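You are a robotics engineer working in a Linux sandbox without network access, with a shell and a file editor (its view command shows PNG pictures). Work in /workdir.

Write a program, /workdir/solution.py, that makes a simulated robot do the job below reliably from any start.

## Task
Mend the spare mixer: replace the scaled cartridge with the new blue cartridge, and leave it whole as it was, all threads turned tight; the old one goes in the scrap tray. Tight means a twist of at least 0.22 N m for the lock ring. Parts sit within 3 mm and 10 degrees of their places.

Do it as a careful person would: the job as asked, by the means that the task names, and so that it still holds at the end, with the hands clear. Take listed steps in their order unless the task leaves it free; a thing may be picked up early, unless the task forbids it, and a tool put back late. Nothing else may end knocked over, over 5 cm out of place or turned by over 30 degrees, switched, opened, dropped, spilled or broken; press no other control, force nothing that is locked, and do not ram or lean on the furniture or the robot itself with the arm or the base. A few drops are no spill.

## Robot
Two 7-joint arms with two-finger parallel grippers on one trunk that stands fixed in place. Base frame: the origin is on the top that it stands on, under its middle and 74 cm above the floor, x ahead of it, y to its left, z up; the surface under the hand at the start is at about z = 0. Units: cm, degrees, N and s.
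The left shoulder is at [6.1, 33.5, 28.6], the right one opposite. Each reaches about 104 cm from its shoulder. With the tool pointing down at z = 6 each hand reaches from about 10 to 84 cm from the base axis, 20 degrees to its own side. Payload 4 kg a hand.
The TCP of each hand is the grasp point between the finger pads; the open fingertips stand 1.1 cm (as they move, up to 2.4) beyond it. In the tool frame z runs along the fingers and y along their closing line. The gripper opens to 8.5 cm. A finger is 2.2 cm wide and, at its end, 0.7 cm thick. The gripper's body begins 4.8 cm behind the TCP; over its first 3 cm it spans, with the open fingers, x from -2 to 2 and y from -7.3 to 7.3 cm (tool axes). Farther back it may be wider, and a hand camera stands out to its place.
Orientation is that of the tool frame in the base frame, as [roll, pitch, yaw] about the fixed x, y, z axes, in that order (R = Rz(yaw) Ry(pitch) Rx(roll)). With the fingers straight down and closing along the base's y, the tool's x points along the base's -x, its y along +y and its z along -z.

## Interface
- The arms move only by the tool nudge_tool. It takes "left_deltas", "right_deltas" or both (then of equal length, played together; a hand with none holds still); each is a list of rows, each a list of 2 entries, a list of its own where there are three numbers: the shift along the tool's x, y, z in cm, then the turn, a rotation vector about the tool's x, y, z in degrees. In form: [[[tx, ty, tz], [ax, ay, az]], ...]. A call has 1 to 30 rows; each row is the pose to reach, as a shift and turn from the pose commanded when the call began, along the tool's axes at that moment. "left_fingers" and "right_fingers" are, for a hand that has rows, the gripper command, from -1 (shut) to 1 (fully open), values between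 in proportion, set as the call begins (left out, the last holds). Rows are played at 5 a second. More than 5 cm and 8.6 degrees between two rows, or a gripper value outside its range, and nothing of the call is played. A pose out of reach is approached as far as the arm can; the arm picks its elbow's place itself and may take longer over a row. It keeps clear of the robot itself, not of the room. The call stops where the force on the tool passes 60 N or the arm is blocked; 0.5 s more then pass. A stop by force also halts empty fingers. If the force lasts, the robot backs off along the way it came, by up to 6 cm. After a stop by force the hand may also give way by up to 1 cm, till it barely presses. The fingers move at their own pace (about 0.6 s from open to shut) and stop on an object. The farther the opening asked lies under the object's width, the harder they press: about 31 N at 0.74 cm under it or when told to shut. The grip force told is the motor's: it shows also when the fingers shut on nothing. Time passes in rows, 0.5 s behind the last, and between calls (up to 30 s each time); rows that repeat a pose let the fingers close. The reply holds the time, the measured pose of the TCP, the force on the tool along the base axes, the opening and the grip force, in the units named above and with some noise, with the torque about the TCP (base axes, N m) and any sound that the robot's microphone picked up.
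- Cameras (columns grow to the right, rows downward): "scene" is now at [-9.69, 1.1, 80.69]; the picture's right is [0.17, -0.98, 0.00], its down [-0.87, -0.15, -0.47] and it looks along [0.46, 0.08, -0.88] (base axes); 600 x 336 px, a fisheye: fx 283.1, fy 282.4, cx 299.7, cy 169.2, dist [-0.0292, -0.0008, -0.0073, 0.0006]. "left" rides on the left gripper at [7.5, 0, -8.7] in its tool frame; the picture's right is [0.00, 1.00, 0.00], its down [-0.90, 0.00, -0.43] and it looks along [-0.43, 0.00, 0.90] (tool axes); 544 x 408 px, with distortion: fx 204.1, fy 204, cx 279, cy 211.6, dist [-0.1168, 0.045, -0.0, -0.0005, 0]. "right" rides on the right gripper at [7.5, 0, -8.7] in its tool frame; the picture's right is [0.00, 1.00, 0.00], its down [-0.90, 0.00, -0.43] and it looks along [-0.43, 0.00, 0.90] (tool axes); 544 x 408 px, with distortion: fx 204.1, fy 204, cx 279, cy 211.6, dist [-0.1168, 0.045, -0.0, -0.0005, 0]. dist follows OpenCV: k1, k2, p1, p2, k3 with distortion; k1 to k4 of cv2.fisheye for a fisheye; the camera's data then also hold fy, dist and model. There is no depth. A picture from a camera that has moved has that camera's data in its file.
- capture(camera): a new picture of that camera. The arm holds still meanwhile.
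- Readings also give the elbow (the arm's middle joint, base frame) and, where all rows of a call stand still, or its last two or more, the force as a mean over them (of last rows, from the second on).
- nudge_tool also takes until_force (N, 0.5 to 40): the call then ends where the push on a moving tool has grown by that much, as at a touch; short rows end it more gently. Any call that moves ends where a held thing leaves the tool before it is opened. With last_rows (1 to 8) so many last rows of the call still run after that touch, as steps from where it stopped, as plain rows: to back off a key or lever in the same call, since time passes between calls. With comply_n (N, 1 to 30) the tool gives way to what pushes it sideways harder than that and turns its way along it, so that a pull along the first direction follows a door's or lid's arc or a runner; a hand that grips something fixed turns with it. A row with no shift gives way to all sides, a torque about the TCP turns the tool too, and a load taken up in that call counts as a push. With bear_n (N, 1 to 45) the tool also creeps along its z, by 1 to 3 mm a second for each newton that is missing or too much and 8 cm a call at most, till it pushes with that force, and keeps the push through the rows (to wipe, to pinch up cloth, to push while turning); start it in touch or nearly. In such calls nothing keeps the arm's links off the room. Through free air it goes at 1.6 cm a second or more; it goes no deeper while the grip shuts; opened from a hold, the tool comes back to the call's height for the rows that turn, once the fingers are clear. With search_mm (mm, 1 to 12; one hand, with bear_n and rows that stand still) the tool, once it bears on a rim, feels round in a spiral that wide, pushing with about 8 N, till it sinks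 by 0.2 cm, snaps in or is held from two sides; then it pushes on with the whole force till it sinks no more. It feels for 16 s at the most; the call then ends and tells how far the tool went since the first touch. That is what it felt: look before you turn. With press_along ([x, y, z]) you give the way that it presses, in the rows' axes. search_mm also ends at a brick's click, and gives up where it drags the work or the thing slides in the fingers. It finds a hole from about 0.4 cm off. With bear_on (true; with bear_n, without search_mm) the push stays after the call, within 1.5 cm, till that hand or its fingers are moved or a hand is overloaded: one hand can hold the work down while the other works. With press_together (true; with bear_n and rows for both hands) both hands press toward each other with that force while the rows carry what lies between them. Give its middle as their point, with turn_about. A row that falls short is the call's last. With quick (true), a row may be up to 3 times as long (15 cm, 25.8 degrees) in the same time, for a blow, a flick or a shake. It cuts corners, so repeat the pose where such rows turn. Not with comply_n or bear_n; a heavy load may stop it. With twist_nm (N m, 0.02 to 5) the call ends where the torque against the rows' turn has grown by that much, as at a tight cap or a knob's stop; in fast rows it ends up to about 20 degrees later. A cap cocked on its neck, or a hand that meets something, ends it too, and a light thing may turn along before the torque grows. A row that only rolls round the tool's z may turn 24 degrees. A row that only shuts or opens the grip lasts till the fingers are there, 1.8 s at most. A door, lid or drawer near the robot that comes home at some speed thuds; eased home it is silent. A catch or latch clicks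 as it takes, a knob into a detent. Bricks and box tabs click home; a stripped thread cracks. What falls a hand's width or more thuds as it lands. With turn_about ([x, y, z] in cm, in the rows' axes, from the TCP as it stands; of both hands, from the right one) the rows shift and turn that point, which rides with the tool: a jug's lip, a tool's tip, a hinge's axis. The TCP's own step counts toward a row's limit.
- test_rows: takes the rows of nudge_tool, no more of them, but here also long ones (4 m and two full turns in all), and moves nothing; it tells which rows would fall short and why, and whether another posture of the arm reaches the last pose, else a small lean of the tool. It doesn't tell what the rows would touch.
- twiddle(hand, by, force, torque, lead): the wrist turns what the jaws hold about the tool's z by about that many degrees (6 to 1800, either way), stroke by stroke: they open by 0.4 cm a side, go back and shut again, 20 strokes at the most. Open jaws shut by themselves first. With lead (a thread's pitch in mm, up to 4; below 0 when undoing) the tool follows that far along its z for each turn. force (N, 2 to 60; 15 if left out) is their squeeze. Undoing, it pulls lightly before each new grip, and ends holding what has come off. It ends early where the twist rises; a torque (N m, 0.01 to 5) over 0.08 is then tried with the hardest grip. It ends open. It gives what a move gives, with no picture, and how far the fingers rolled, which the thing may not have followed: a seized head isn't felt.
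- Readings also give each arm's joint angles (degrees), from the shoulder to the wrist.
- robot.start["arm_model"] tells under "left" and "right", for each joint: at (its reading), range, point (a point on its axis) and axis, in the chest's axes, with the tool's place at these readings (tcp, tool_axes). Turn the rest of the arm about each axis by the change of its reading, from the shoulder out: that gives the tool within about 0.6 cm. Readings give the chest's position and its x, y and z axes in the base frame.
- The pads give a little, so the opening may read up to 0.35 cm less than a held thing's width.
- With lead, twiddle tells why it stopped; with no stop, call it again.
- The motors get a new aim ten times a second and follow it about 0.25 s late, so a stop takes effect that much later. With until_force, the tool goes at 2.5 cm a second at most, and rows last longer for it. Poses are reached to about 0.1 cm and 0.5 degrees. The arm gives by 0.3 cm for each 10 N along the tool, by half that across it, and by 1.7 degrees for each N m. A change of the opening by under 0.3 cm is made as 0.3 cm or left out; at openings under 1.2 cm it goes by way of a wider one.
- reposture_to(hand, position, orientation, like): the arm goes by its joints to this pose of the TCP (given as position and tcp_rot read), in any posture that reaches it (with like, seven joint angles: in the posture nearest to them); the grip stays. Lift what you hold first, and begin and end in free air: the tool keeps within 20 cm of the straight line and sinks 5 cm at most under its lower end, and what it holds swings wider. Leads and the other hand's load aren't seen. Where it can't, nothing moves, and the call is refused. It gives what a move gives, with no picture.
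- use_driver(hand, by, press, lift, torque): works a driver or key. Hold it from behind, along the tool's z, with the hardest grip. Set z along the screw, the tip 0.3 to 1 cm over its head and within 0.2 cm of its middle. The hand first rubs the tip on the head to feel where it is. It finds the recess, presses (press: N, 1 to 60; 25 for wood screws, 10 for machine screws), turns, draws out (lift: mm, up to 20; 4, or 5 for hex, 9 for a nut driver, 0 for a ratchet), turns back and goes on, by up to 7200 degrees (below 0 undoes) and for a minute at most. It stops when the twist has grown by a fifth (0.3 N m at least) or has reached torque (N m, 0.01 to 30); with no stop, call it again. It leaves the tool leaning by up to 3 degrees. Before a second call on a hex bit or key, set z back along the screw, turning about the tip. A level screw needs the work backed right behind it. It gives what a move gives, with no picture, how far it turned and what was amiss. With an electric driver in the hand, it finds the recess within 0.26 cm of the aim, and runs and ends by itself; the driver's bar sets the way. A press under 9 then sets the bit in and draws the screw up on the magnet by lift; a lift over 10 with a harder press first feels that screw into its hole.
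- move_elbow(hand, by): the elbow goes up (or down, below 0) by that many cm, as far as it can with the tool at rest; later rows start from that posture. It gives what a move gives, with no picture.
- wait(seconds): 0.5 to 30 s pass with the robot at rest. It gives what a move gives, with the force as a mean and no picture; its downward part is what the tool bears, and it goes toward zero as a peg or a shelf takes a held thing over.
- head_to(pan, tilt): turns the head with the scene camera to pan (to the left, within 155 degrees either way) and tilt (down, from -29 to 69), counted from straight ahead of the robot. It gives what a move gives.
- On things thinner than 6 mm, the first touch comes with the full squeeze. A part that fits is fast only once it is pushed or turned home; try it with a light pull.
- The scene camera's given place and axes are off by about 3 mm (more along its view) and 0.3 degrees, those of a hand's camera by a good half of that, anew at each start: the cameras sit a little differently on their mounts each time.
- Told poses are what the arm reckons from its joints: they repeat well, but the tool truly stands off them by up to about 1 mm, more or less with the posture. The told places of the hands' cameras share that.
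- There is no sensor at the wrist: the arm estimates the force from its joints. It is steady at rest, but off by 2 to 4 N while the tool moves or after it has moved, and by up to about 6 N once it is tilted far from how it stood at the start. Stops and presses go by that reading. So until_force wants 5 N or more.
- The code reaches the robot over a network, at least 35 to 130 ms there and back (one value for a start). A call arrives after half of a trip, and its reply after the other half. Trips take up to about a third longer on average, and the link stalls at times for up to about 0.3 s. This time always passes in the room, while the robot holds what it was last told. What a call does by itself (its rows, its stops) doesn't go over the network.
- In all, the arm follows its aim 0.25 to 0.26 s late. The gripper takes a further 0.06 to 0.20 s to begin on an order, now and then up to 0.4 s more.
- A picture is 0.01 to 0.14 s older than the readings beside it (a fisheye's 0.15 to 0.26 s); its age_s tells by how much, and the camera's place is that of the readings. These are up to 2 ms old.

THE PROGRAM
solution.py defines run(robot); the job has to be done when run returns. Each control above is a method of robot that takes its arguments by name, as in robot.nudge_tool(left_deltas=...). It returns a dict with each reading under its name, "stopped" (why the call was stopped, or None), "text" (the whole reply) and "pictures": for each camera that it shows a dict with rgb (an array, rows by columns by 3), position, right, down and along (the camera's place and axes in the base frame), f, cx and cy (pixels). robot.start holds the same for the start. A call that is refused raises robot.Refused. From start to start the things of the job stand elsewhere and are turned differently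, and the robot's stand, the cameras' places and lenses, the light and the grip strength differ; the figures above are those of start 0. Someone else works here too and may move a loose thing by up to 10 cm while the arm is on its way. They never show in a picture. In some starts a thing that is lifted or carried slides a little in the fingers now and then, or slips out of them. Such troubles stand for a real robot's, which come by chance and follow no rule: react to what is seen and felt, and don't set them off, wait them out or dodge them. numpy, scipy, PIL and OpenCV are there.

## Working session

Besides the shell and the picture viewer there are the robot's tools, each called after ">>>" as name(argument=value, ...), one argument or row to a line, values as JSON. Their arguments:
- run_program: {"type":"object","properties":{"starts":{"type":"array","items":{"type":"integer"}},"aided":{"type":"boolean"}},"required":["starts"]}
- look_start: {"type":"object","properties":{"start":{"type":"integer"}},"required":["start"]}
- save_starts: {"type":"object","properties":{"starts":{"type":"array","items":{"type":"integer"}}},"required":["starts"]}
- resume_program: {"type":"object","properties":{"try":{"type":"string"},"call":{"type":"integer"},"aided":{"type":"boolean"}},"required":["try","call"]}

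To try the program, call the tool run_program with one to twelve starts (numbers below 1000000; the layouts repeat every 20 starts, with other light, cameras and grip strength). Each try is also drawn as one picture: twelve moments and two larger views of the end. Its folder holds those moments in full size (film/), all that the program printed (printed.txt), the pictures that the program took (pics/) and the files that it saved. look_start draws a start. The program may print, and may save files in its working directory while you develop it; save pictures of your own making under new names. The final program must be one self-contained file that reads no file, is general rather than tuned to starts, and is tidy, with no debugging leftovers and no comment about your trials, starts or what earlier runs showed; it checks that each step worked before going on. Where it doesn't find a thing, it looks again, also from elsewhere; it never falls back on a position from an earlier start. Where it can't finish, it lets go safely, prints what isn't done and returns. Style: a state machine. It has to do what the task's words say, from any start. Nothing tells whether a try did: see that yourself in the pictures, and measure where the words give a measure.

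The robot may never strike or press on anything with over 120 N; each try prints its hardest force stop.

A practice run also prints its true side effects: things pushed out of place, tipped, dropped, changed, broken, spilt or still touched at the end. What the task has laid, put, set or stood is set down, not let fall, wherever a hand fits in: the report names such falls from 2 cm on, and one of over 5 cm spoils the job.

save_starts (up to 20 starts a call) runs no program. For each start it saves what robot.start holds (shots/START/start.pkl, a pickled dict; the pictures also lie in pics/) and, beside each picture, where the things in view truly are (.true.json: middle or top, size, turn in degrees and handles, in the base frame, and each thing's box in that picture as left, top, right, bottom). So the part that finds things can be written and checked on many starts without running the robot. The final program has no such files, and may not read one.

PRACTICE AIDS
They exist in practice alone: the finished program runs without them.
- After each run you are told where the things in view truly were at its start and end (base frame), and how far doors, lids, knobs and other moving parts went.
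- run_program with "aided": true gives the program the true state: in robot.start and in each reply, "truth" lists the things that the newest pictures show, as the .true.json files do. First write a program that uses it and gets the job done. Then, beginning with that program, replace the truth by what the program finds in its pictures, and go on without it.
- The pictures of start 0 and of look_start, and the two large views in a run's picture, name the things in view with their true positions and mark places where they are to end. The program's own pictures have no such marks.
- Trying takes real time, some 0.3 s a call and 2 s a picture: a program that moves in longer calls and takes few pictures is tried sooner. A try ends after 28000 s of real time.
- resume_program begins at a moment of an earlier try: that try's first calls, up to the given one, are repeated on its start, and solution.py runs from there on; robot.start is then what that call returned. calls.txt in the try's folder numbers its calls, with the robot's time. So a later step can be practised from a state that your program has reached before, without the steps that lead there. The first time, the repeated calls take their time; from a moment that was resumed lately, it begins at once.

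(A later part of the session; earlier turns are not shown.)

View /workdir/runs/061_start3311/film.png

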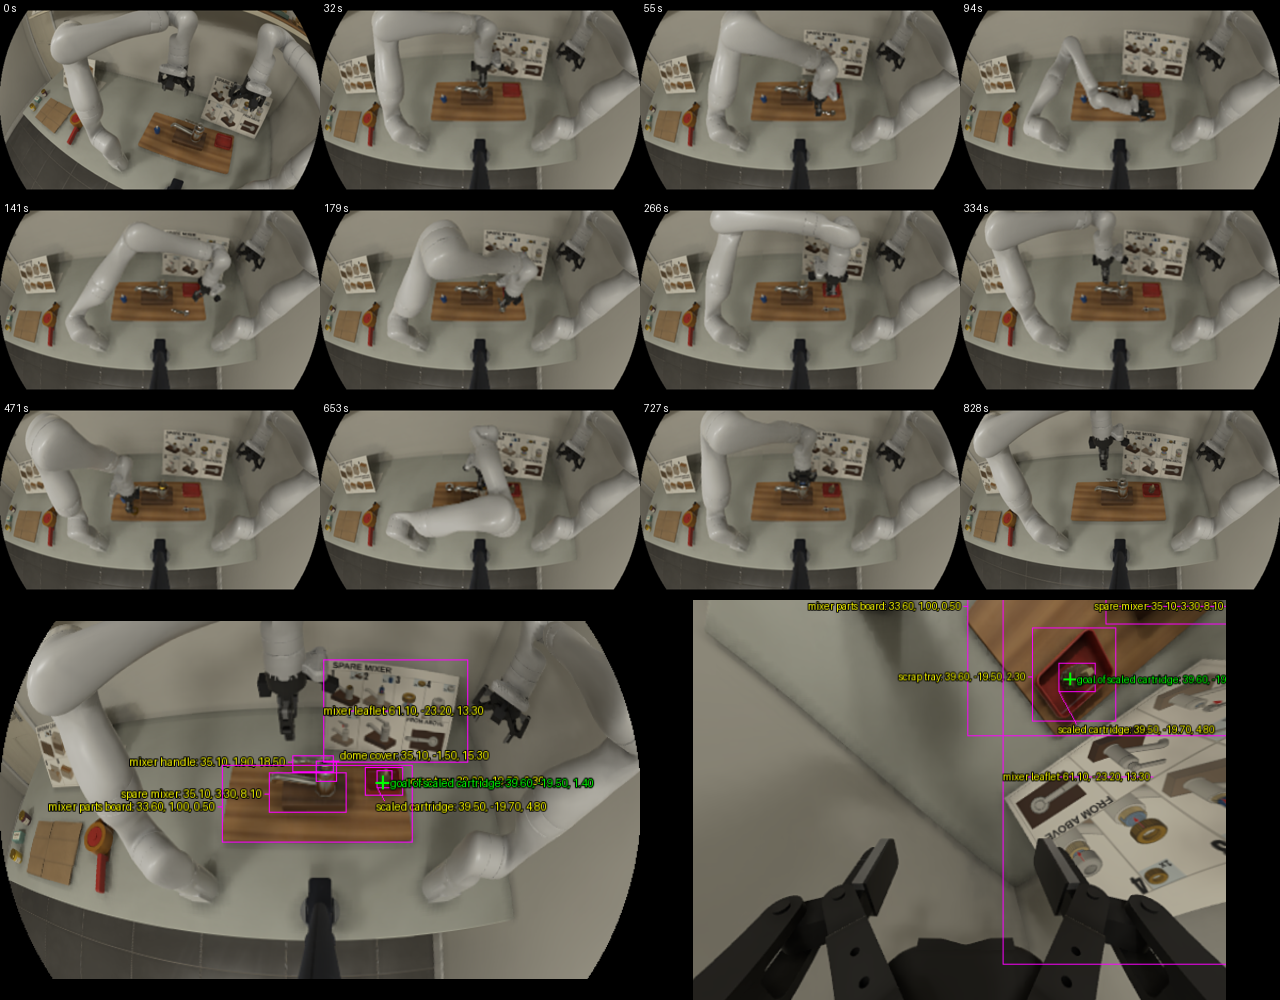

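```bash
cd /workdir; sed -n 420,980p solution.py
```

```text
        plan = np.uint8(self.read(pixels, mask)[..., 0] > 0.5)
        for operation, size in ((cv2.MORPH_OPEN, 0.3), (cv2.MORPH_CLOSE, bridge)):
            plan = cv2.morphologyEx(plan, operation, np.ones((int(size / step) | 1,) * 2, np.uint8))
        found = []
        for contour in cv2.findContours(plan, cv2.RETR_EXTERNAL, cv2.CHAIN_APPROX_SIMPLE)[0]:
            if cv2.contourArea(contour) * step ** 2 < 2:
                continue
            filled = cv2.drawContours(np.zeros_like(plan), [contour], 0, 1, -1)
            depth = cv2.distanceTransform(filled, cv2.DIST_L2, 5)
            middle, core = (np.argwhere(patch).mean(0)[::-1] * step + origin
                            for patch in (filled, depth > 0.95 * depth.max()))
            centre, size, yaw = cv2.minAreaRect(contour)
            pose = make_pose(np.multiply(centre, step) + origin, z, yaw + 90 * (size[1] > size[0]))
            box = Box(pose, (max(size) * step / 2, min(size) * step / 2))
            found.append(Blob(filled.sum() * step ** 2, middle, core, depth.max() * step, box))
        return sorted(found, key=lambda blob: -blob.area)

    def edge_strength(self, pixels, along, sense, offsets):
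        """How clearly an edge of the given sense shows at each offset across each point."""
        across = along @ [[0, 1], [-1, 0]]
        grid = (pixels[:, None, None] + offsets[:, None, None] * across[:, None, None]
                + np.array([[-1], [0], [1]]) * along[:, None, None])
        step = offsets[1] - offsets[0]
        slope = gaussian_filter1d(self.read(grid).mean(2), 0.7 / step, axis=1, order=1)
        slope *= WEIGHTS / step
        return np.where(sense.any(1)[:, None], np.maximum((slope * sense[:, None]).sum(2), 0),
                        np.linalg.norm(slope, axis=2))

    def fit(self, edges, pose, reach=0.8, turn=0):
        """Shift and turn a model onto the picture. Gives its pose and the share that shows."""
        model = np.vstack([points for points, _ in edges])
        member = np.repeat(np.eye(len(edges)), [len(points) for points, _ in edges], axis=0)
        sense = member @ [change for _, change in edges]
        free = [X, Y, YAW] if turn else [X, Y]
        each, step = np.arange(len(model)), 0.25
        pose, swell = np.array(pose, float), np.zeros(len(edges))

        def measure(moves):
            pixels = self.project(place(pose, model[:, :3]))
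            along = self.project(place(pose, model[:, :3] + 0.01 * model[:, 3:])) - pixels
            along /= np.linalg.norm(along, axis=1, keepdims=True)
            nudged = [self.project(place(pose + 0.01 * unit, model[:, :3]))
                      for unit in np.eye(6)[:4]]
            rates = ((np.array(nudged) - pixels) * (along @ [[0, 1], [-1, 0]])).sum(2).T / 0.01
            span = int((np.abs(moves @ rates.T).max() + 5) / step)
            offsets = np.arange(-span, span + 1) * step
            return rates, offsets, self.edge_strength(pixels, along, sense, offsets)

        shifts, turns = np.arange(-reach, reach + 0.01, 0.06), np.arange(-turn, turn + 1)
        moves = np.stack(np.meshgrid(shifts, shifts, 0, turns), -1).reshape(-1, 4)
        rates, offsets, strength = measure(moves)
        index = np.rint((moves @ rates.T - offsets[0]) / step).astype(int)
        pose[:4] += moves[np.tanh(strength / 0.15)[each, index].mean(1).argmax()]

        for _ in range(3):
            rates, offsets, strength = measure(np.zeros(4))
            inner = strength[:, 1:-1]
            peaks = inner * (inner >= strength[:, :-2]) * (inner > strength[:, 2:])
            near = np.exp(-0.5 * ((offsets[1:-1] - (member @ swell)[:, None]) / 1.2) ** 2)
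            best = (peaks * near).argmax(1) + 1
            before, top, after = (strength[each, best + k] for k in (-1, 0, 1))
            bend = np.minimum(before - 2 * top + after, -1e-6)
            seen = offsets[best] + step / 2 * (before - after) / bend
            trust = np.tanh(top / 0.12) ** 2 * (np.abs(seen) < 3)
            system = np.c_[rates[:, free], member]
            damping = np.diag([0.01] * len(free) + [1.5] * len(edges))
            answer = np.r_[np.zeros(len(free)), swell]
            for _ in range(6):
                weighted = system.T * trust / (1 + ((seen - system @ answer) / 0.5) ** 2) ** 2
                answer = np.linalg.solve(weighted @ system + damping, weighted @ seen)
            pose[free] += answer[:len(free)]
            swell = answer[len(free):]
        good = (top > 0.06) & (np.abs(seen - system @ answer) < 0.6) & (np.abs(seen) < 2)
        return pose, np.mean(good @ member / member.sum(0))


def find_board(view):
    for blob in view.blobs(is_wood(view.smooth), BOARD_TOP, bridge=2.0, step=0.25, reach=60):
        if 26 < blob.box.half[0] < 30.5 and 12 < blob.box.half[1] < 15.5:
            blob.box.pose[YAW] = blob.box.pose[YAW] % 180
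            return blob.box
    return None


def find_tray(view):
    for blob in view.blobs(is_red(view.smooth), TRAY_RIM - 0.5, bridge=1.0):
        if 4.5 < blob.box.half[0] < 7 and 3.5 < blob.box.half[1] < 6:
            return Box(at_height(blob.box.pose, TRAY_RIM), (5.5, 4.5), depth=TRAY_RIM - BOARD_TOP)
    return None


def find_surroundings(view, board):
    """Boxes round what lies off the board: past its ends, the wall, and the leaning leaflet."""
    def box(origin, ahead, left, half, top):
        return Box(at_height(shifted(origin, ahead, left), top), half, depth=top)

    length, width = board.half
    corner = shifted(board.pose, length, -width - 2)
    beyond = view.covered([box(board.pose, 0, -width - 13, (45, 10), BOARD_TOP)])
    for blob in view.blobs(view.sharp(8) & beyond, 0, bridge=3.0, step=0.2)[:1]:
        blob.box.pose[YAW] %= 180
        if blob.box.half[0] > 8 and abs(blob.box.pose[YAW] - board.pose[YAW]) < 15:
            corner = shifted(blob.box.pose, *np.add(blob.box.half, (0.5, 1.0)))
    return [*(box(board.pose, end * (length + 30), 0, (15, 45), 14) for end in (-1, 1)),
            box(board.pose, 0, -width - 34, (60, 10), 30),
            *(box(corner, -40, -8.5 - top / 2, (40, 10), top) for top in range(3, 28, 3))]


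def find_mixer(view, board):
    """The mixer's rough pose: a metal disc with the spout for a tail."""
    metal = is_chrome(view.smooth) | is_brass(view.smooth)
    inland = Box(board.pose, np.subtract(board.half, 1.0), depth=0)
    for blob in view.blobs(metal & view.covered([inland]), NECK_TOP):
        if 2.0 < blob.girth < 3.8 and blob.box.half[0] > 6:
            return make_pose(blob.core, yaw=bearing(blob.middle - blob.core))
    return None


def uppermost(view, mixer):
    """Tell the part on top of the mixer by the colours round its axis."""
    def zone(z, inner, outer):
        rings = [arc(radius, z)[:, :3] for radius in np.linspace(inner, outer, 4)]
        return np.median(view.colour_at(place(mixer, np.vstack(rings))), 0)

    collar, body, neck = zone(16.5, 0.8, 1.1), zone(15.5, 1.45, 1.65), zone(15.5, 1.92, 2.15)
    if neck[WARMTH] < 0.15:
        return HANDLE if is_chrome(collar) else DOME
    if is_brass(body):
        return RING
    if is_blue(collar):
        return BLUE
    return OLD if collar[LIGHT] - neck[LIGHT] > -0.35 else None


def read_mixer(view, guess, least):
    """The mixer's pose and its uppermost part, from a picture taken straight above it."""
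    fits = [(*view.fit(edges, guess), parts) for edges, parts in MIXER_TOPS]
    for pose, quality, parts in sorted(fits, key=lambda fitted: -fitted[1]):
        part = uppermost(view, pose)
        if quality > least and part in parts:
            along, across = np.meshgrid(np.linspace(4, 11, 30), np.linspace(-1.8, 1.8, 61))
            strip = np.dstack([along, across, 0 * along + 13])
            for _ in range(5):
                warmth = view.colour_at(place(pose, strip))[..., WARMTH]
                spout = np.clip((0.09 - warmth) / 0.04, 0, 1)
                pose[YAW] += bearing([(spout * along).sum(), (spout * across).sum()])
            if 0.3 < spout.mean() < 0.8:
                return pose, part
    return None


def key_yaw(view, pose):
    """The yaw of a standing blue cartridge, whose key points away from the spout."""
    level = make_pose(pose, pose[Z])
    rims = [arc(radius, 3.6, count=360)[:, :3] for radius in (1.86, 1.93, 2.0)]
    warmth = view.colour_at(place(level, rims))[..., WARMTH]
    blueness = np.clip(-warmth / 0.15, 0, 1).mean(0)
    return gaussian_filter1d(blueness, 5, mode="wrap").argmax() + 0.5 - 180


def handle_rest(view, guess):
    """The handle stands level, or has sunk onto its lever, which then looks shorter."""
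    def sharpness(pose):
        along, across = np.meshgrid(np.arange(8.0, 8.75, 0.08), (-0.3, -0.1, 0.1, 0.3))
        end = view.colour_at(place(pose, np.dstack([along, across, 0 * along + 2.9]))).mean(0)
        return np.linalg.norm((end[3:] - end[:-3]) * [0.5, 3.5, 0], axis=1).max()

    level = view.fit(HANDLE.edges[:2], make_pose(guess, *guess[2:4]), reach=1.2, turn=8)[0]
    sunk = shifted(level, -0.55, 0) + make_pose(z=0.58, tilt=19)
    return max(level, sunk, key=sharpness)


def read_part(view, part, guess):
    """A standing part's pose and how well it fits, from a picture taken straight above it."""
    if part is BLUE:
        guess = view.fit(part.edges[:1], guess)[0]
        guess[YAW] = key_yaw(view, guess)
    elif part is HANDLE:
        guess = handle_rest(view, guess)
    turn = 8 if part.grip_turns else 0
    pose = view.fit(part.edges, guess, turn=turn)[0]
    return view.fit(part.edges[:2], pose, reach=0.3, turn=turn // 4)


def support(views, maps, outline, axes, centres):
    """How much edge the pictures show along an outline in many poses, and its length in them."""
    total, length = np.zeros((2, len(axes)))
    for view, edges in zip(views, maps):
        sight = np.einsum("mi,mij->mj", view.position - centres, axes)
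        facing = sight / np.linalg.norm(sight, axis=1, keepdims=True) @ outline[:, 6:9].T
        which, stroke = np.nonzero((facing > outline[:, 9]) & (facing < outline[:, 10]))
        ends = outline[stroke, :6].reshape(-1, 2, 3) @ axes[which].transpose(0, 2, 1)
        ends = view.project(ends + centres[which, None])
        right, down = (ends[:, 1] - ends[:, 0]).T
        last_pixel = np.subtract(edges.shape[:0:-1], 1)
        column, row = np.rint(ends.mean(1)).clip(0, last_pixel).astype(int).T
        heading = np.rint(np.arctan2(down, right) * 8 / np.pi).astype(int) % 8
        total += np.bincount(which, np.hypot(right, down) * edges[heading, row, column], len(axes))
        length += np.bincount(which, np.hypot(right, down), len(axes))
    return total, length


def read_fallen(views, part, near, hidden, ground, rise=0.0):
    """The pose of a part that may lie anyhow, and how clearly it shows, from several sides.

    Poses are scattered round each of its rests, up to `rise` above the ground,
    and the best are varied ever more finely.
    """
    random, scatter, brood, middle = np.random.default_rng(0), 1500, 50, part.middle
    outline, skin = part.outline - np.r_[middle, middle, np.zeros(5)], part.skin[::2] - middle
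    loose, fair, strict = zip(*(view.edge_maps(hidden, part.contrast) for view in views))
    rounds = ((loose, 16, 0.35), (loose, 12, 0.3), (fair, 8, 0.2), (fair, 6, 0.15),
              (strict, 4, 0.12), (strict, 3, 0.08), (strict, 2, 0.06), (strict, 1, 0.04))
    found = []
    for rest in part.rests:
        angles = np.c_[random.uniform(0, 360, scatter), np.tile(rest, (scatter, 1))]
        axes = Rotation.from_euler("ZYX", angles, degrees=True).as_matrix()
        spots = random.normal(near[:2], 1.5, (scatter, 2))
        centres = np.c_[spots, ground(spots) - (axes[:, Z] @ skin.T).min(1)]
        centres[:, Z] += np.linspace(0, rise, scatter)
        score = support(views, loose, outline, axes, centres)[0]
        for maps, keep, size in rounds:
            parents = np.repeat(np.argsort(-score)[:keep], brood)
            steps = random.normal(0, size, (len(parents), 6))
            steps[::brood] = 0
            axes = Rotation.from_rotvec(steps[:, 3:] / 3).as_matrix() @ axes[parents]
            centres = centres[parents] + steps[:, :3]
            points = skin @ axes.transpose(0, 2, 1) + centres[:, None]
            centres[:, Z] += (ground(points, inset=0.6) - points[..., Z] - 0.25).max(1).clip(0)
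            score, length = support(views, maps, outline, axes, centres)
            best = score.reshape(keep, brood).argmax(1) + brood * np.arange(keep)
            axes, centres, score, length = axes[best], centres[best], score[best], length[best]
        pose = np.r_[centres[0] - axes[0] @ middle, angles_of(axes[0])]
        found.append((score[0], pose, score[0] / length[0]))
    return max(found, key=lambda fitted: fitted[0])[1:]


# ---------------------------------------------------------------- moving

class Arm:
    """One arm, steered by poses of its hand."""

    def __init__(self, robot, side):
        self.robot, self.side, self.reply = robot, side, robot.start
        self.latched = False        # whether a part was last heard to snap on, not to pop off

    def reading(self, name):
        return self.reply[f"{self.side}_{name}"]

    @property
    def opening(self):
        return self.reading("opening")

    @property
    def tool(self):
        return Rotation.from_euler("xyz", self.reading("tcp_rot"), degrees=True).as_matrix()

    @property
    def pose(self):
        return np.r_[self.reading("position"), angles_of(self.tool @ FLIP)]

    def rows(self, poses):
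        rows, last = [], np.zeros(3)
        for pose in poses:
            turn = Rotation.from_matrix(self.tool.T @ frame(pose) @ FLIP).as_rotvec(degrees=True)
            long_way = turn * (1 - 360 / max(np.linalg.norm(turn), 1e-9))
            if turn @ last < 0 and np.linalg.norm(long_way - last) < np.linalg.norm(turn - last):
                turn = long_way
            rows.append([(self.tool.T @ (pose[:3] - self.pose[:3])).tolist(), turn.tolist()])
            last = turn
        return rows

    def way(self, goals, step, turn, pause=1):
        """The poses along straight legs to the goals, with a pause at each corner."""
        poses, here = [], self.pose
        for goal in goals:
            leg = np.abs(goal - here)
            steps = max(np.linalg.norm(leg[:3]) / step, (leg[3:] @ (1, 2, 2) + 1) / turn)
            poses += [*np.linspace(here, goal, int(steps) + 2)[1:], *[goal] * pause]
            here = goal
        return poses

    def play(self, rows, opening=None, **options):
        """Play rows. Gives why the call was stopped, if it was."""
        options[f"{self.side}_deltas"] = rows
        if opening is not None:
            options[f"{self.side}_fingers"] = float(np.clip(opening / 4.25 - 1, -1, 1))
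        self.reply = self.robot.nudge_tool(**options)
        for sound in re.findall("snap|pop", str(self.reply.get("heard"))):
            self.latched = sound == "snap"
        return self.reply["stopped"]

    def follow(self, goals, step=4.0, **options):
        poses = self.way(goals, step, 8.0)
        for first in range(0, len(poses), 30):
            if self.play(self.rows(poses[first:first + 30]), **options):
                break
        return self.reply["stopped"]

    def stay(self, rows=3, **options):
        return self.play([[[0, 0, 0], [0, 0, 0]]] * rows, **options)

    def roll(self, angle, rate, pitch=0.0, **options):
        """Turn the hand about its own axis, rising along a thread of this pitch."""
        turns = np.linspace(0, angle, int(abs(angle) / rate) + 2)[1:].tolist()
        rows = [[[0, 0, -pitch * turn / 360], [0, 0, -turn]] for turn in turns]
        return self.play(rows, **options)

    def is_cramped(self):
        """Whether the arm has twisted, or the wrist is wound the wrong way for its yaws."""
        joints = self.reading("joint angles")
        wound = joints[6] + self.pose[YAW] - MID_YAW
        return joints[1] < -15 or max(abs(joints[2]), abs(joints[4])) > 50 or abs(wound) > 150

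    def raise_elbow(self):
        self.reply = self.robot.move_elbow(hand=self.side, by=40)

    def straighten(self, position):
        """Go upright to a position, with the elbow up and the twisting joints at their middle."""
        self.raise_elbow()
        self.reply = self.robot.reposture_to(
            hand=self.side, position=position.tolist(), orientation=[180, 0, MID_YAW - 180],
            like=[40, 10, 0, 95, 0, 70, 0])

    def can_follow(self, goals):
        rows = self.rows(self.way(goals, 50.0, 60.0, pause=0))
        return "every row is in reach" in self.robot.test_rows(**{f"{self.side}_deltas": rows})


def hand_balls(opening):
    """Balls (x, y, z, radius) that fill the hand and the wrist, in the hand's frame."""
    side = opening / 2
    half = [(-0.7, side + 0.45, -1.8, 0.45), (0.7, side + 0.45, -1.8, 0.45),
            (-0.6, side + 0.55, -0.4, 0.55), (0.6, side + 0.55, -0.4, 0.55),
            (0, side + 1.1, 1.8, 1.2), (0, side + 1.2, 4.6, 1.9), (0, 4.6, 7.2, 2.1),
            (0, 1.5, 6.8, 2.2), (-6, 2.2, 12.5, 2.5)]
    middle = [(4.2, 0, 9.3, 2.0), (-8.3, 0, 9.3, 2.0), (-4.5, 0, 10, 2.0), (0, 0, 11, 4.2),
              (0, 0, 17, 4.5), (0, 0, 24, 5.0), (0, 0, 31, 6.5)]
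    return np.vstack([half, np.multiply(half, [1, -1, 1, 1]), middle])


def underside(pose, balls):
    """The height of the lowest of the balls that ride on a pose."""
    return (place(pose, balls[:, :3])[:, Z] - balls[:, 3]).min()


def boxes_of(part, pose):
    """Upright boxes round a part."""
    boxes = []
    for x, bottom, top, radius in part.shape:
        foot, head = place(pose, [(x, 0, bottom), (x, 0, top)])
        height = abs(head[Z] - foot[Z]) + 2 * radius * np.hypot(*frame(pose)[:2, Z])
        middle = make_pose((foot + head) / 2, (foot[Z] + head[Z]) / 2, bearing(head - foot))
        boxes.append(Box(raised(middle, height / 2), (apart(foot, head) / 2, 0), radius, height))
    return boxes


def clearance(poses, balls, boxes):
    """The least gap between balls that ride on these poses and the boxes; below zero within."""
    points = np.array([place(pose, balls[:, :3]) for pose in poses])
    gaps = np.array([(box.outside(points),
                      np.abs(points[..., Z] - box.pose[Z] + box.depth / 2) - box.depth / 2)
                     for box in boxes])
    within = np.minimum(gaps.max(1), 0)
    return (np.linalg.norm(np.maximum(gaps, 0), axis=1) + within - balls[:, 3]).min()


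def upright_over(hand):
    return make_pose(hand, max(hand[Z], PASSING_HEIGHT), hand[YAW])


def hand_on(point, yaw, tilt, ground):
    """The hand with its pads on a point, or just so far above it that its tips clear the ground."""
    hand = backed(make_pose(point, point[Z], yaw, tilt), PADS)
    return raised(hand, max(ground - underside(hand, hand_balls(0)[:4]), 0))


class Hold:
    """How a part sits in the hand."""

    def __init__(self, part, pose, hand, width):
        self.part, self.width = part, width
        self.axes = frame(hand).T @ frame(pose)
        self.offset = frame(hand).T @ (pose[:3] - hand[:3])
        self.balls = np.c_[part.skin @ self.axes.T + self.offset, np.zeros(len(part.skin))]

    def hand_for(self, pose):
        axes = frame(pose) @ self.axes.T
        return np.r_[pose[:3] - axes @ self.offset, angles_of(axes)]

    def settled(self, hand, level):
        """The part's pose once it is let go there and stands upright on that level."""
        return make_pose(place(hand, self.offset), level, bearing(frame(hand) @ self.axes[:, X]))

    def fits(self, opening):
        """Whether the open hand is clear of the part."""
        hand = hand_balls(opening)
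        return (cdist(self.balls[:, :3], hand[:, :3]) > hand[:, 3]).all()

    def landings(self):
        """Poses of the hand over level ground to let go in, with their costs, the best first.

        The part is to settle upright, or else to lie square on its side, and hardly to fall.
        """
        upright = -np.degrees(np.arctan2(self.axes[X, Z], self.axes[Z, Z]))
        tilts = [tilt for tilt in (upright, upright - 90, upright + 90) if abs(tilt) < 80]
        side = np.sign(self.axes[Y, Z])
        rolls = (0, 45 * side, 60 * side) if abs(self.axes[Y, Z]) > 0.6 else (0,)
        balls, choices = hand_balls(self.width + 2), []
        for tilt, roll in product((*tilts, *range(-80, 81, 10)), rolls):
            hand = make_pose(tilt=tilt, roll=roll)
            lean = np.degrees(np.arccos(np.clip((frame(hand) @ self.axes)[Z, Z], -1, 1)))
            rest = -underside(hand, self.balls)
            fall = max(-0.1 - underside(hand, balls) - rest, 0)
            middle = place(hand, self.balls[:, :3].mean(0))[Z] + rest
            lying = 3 * abs(lean - 90) + 100 * (self.part is not OLD)
            cost = lean if lean < self.part.steady else lying
            cost += 20 * fall + 4 * middle + 0.05 * abs(tilt)
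            choices.append((cost, raised(hand, rest + fall)))
        return sorted(choices, key=lambda choice: choice[0])


# ---------------------------------------------------------------- the job

class Job:
    """The state machine. Each state does one step and returns the next state."""

    def __init__(self, robot):
        self.robot = robot
        self.arm = Arm(robot, "left")
        self.gain = None                # the hand camera's white balance
        self.camera_error = np.zeros(3)
        self.board = self.tray = self.mixer = None
        self.surroundings = []
        self.top = HANDLE               # the mixer's uppermost part
        self.places = {}                # the poses of the loose parts
        self.held = None
        self.astray = None              # a part that has slipped from the hand
        self.rebuilding = False
        self.done = set()               # the parts that are where they are to end
        self.aim = None                 # the hand's last chosen goal
        self.failed_aims = []

    def run(self):
        state, steps, troubles = self.find_work, 0, Counter()
        while state:
            try:
                state = state()
            except (Trouble, self.robot.Refused) as trouble:
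                print(f"{state.__name__}: {trouble}")
                troubles[str(trouble)] += 1
                self.failed_aims += [] if self.aim is None else [self.aim]
                state = None if state == self.leave else self.recover
            steps += 1
            if state and (steps > 150 or max(troubles.values(), default=0) > 5):
                state = self.leave
        missing = ", ".join(part.name for part in (OLD, *STACK[1:]) if part not in self.done)
        print(f"Not done: {missing} not in place." if missing else "The mixer is mended.")

    # ------------------------------------------------------------ states

    def find_work(self):
        """Find the board with the head's camera and take the right hand out of the way."""
        for pan in (0, 25, -25):
            self.robot.head_to(pan=pan, tilt=62)
            picture = self.robot.capture(camera="scene")["pictures"]["scene"]
            board = find_board(View(picture, white_balance(picture["rgb"])))
            if board:
                idle = Arm(self.robot, "right")
                idle.raise_elbow()
                aside = make_pose(board.pose[:2] + [3, -43.5], CEILING - 1, -44)
                if idle.follow([at_height(idle.pose, aside[Z]), aside]):
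                    raise Trouble("the right hand is blocked")
                self.board = board
                return self.survey
        print("The board is not to be seen.")
        return None

    def survey(self):
        """Find the mixer and the tray from above, and learn the hand camera's error."""
        self.mixer = None
        for view in self.overviews():
            self.board = find_board(view) or self.board
            self.tray = find_tray(view) or self.tray
            mixer = find_mixer(view, self.board)
            if mixer is not None and self.tray:
                break
        else:
            raise Trouble("the mixer or the tray is not to be seen")
        self.mixer, self.surroundings = mixer, find_surroundings(view, self.board)
        for guess in self.sightings(view, BLUE)[:1]:
            self.places.setdefault(BLUE, guess)
        if self.astray:
            return self.inspect
        first, first_axes = self.look_into_mixer(yaw=0), frame(self.arm.pose)
        second, second_axes = self.look_into_mixer(yaw=180), frame(self.arm.pose)
        turned = (first_axes - second_axes)[:2, :2]
        error = np.linalg.lstsq(turned, (second - first)[:2], rcond=None)[0]
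        if np.linalg.norm(error) > 0.7:
            self.mixer = None
            raise Trouble("the mixer has moved")
        self.camera_error[:2] += error
        return self.inspect

    def inspect(self):
        """Look into the mixer and choose the next step."""
        self.ease_arm()
        if self.look_into_mixer(yaw=90) is None:
            return self.lift_off
        if self.astray not in (None, OLD, self.top):
            return self.retrieve
        self.astray = None
        self.rebuilding = self.top is None or self.rebuilding and self.top is not OLD
        if not self.rebuilding:
            return self.unscrew if self.top is RING else self.take_off
        if OLD not in self.done:
            return self.scrap
        if self.top and self.top not in self.done:
            return self.tighten if self.top is RING else self.press_home
        return self.leave if self.top is HANDLE else self.put_on

    def take_off(self):
        """Pull the uppermost part off the mixer."""
        if self.top is OLD:
            self.look_at_tray()
        pose = raised(self.home(self.top), self.feel(self.top))
        hand = raised(pose, self.top.grip)
        self.reach_round(hand, self.top.width)
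        self.grab(self.top, pose, hand, self.top.width)
        return self.put_away

    def unscrew(self):
        """Undo the ring stroke by stroke until a light pull brings it off."""
        rise = self.feel(RING)
        hand = make_pose(self.mixer, RING.seat + RING.grip + rise, STROKE[0])
        self.reach_round(hand, RING.width)
        self.pinch(RING.width)
        if not rise:
            self.arm.roll(20, 10)
        to_go, stops = 0 if rise else THREAD_TURN, 0
        while stops < 4 and to_go > -THREAD_TURN:
            if to_go <= 0 and self.pull_ring():
                return self.put_away
            hand[Z] = RING.seat + RING.grip + PITCH * (THREAD_TURN - max(to_go, 0)) / 360
            gone, stopped = self.turn_ring(hand, STROKE[1], rate=15)
            to_go -= gone
            stops = (stops if gone < 60 else 0) + stopped
        raise Trouble("the ring does not come off")

    def put_away(self):
        """Lift the held part clear of the mixer and set it down: in the tray, if it is scrap."""
        part = self.held.part
        self.move([raised(self.arm.pose, part.entry)], step=1.0)
        self.top = STACK[level_of(part) - 1]
        self.set_down()
        return self.inspect

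    def scrap(self):
        """See that the old cartridge is in the tray."""
        view = self.look_at_tray()
        grid = np.mgrid[-4:4:0.2, -3:3:0.2, 0:1].T[0]
```

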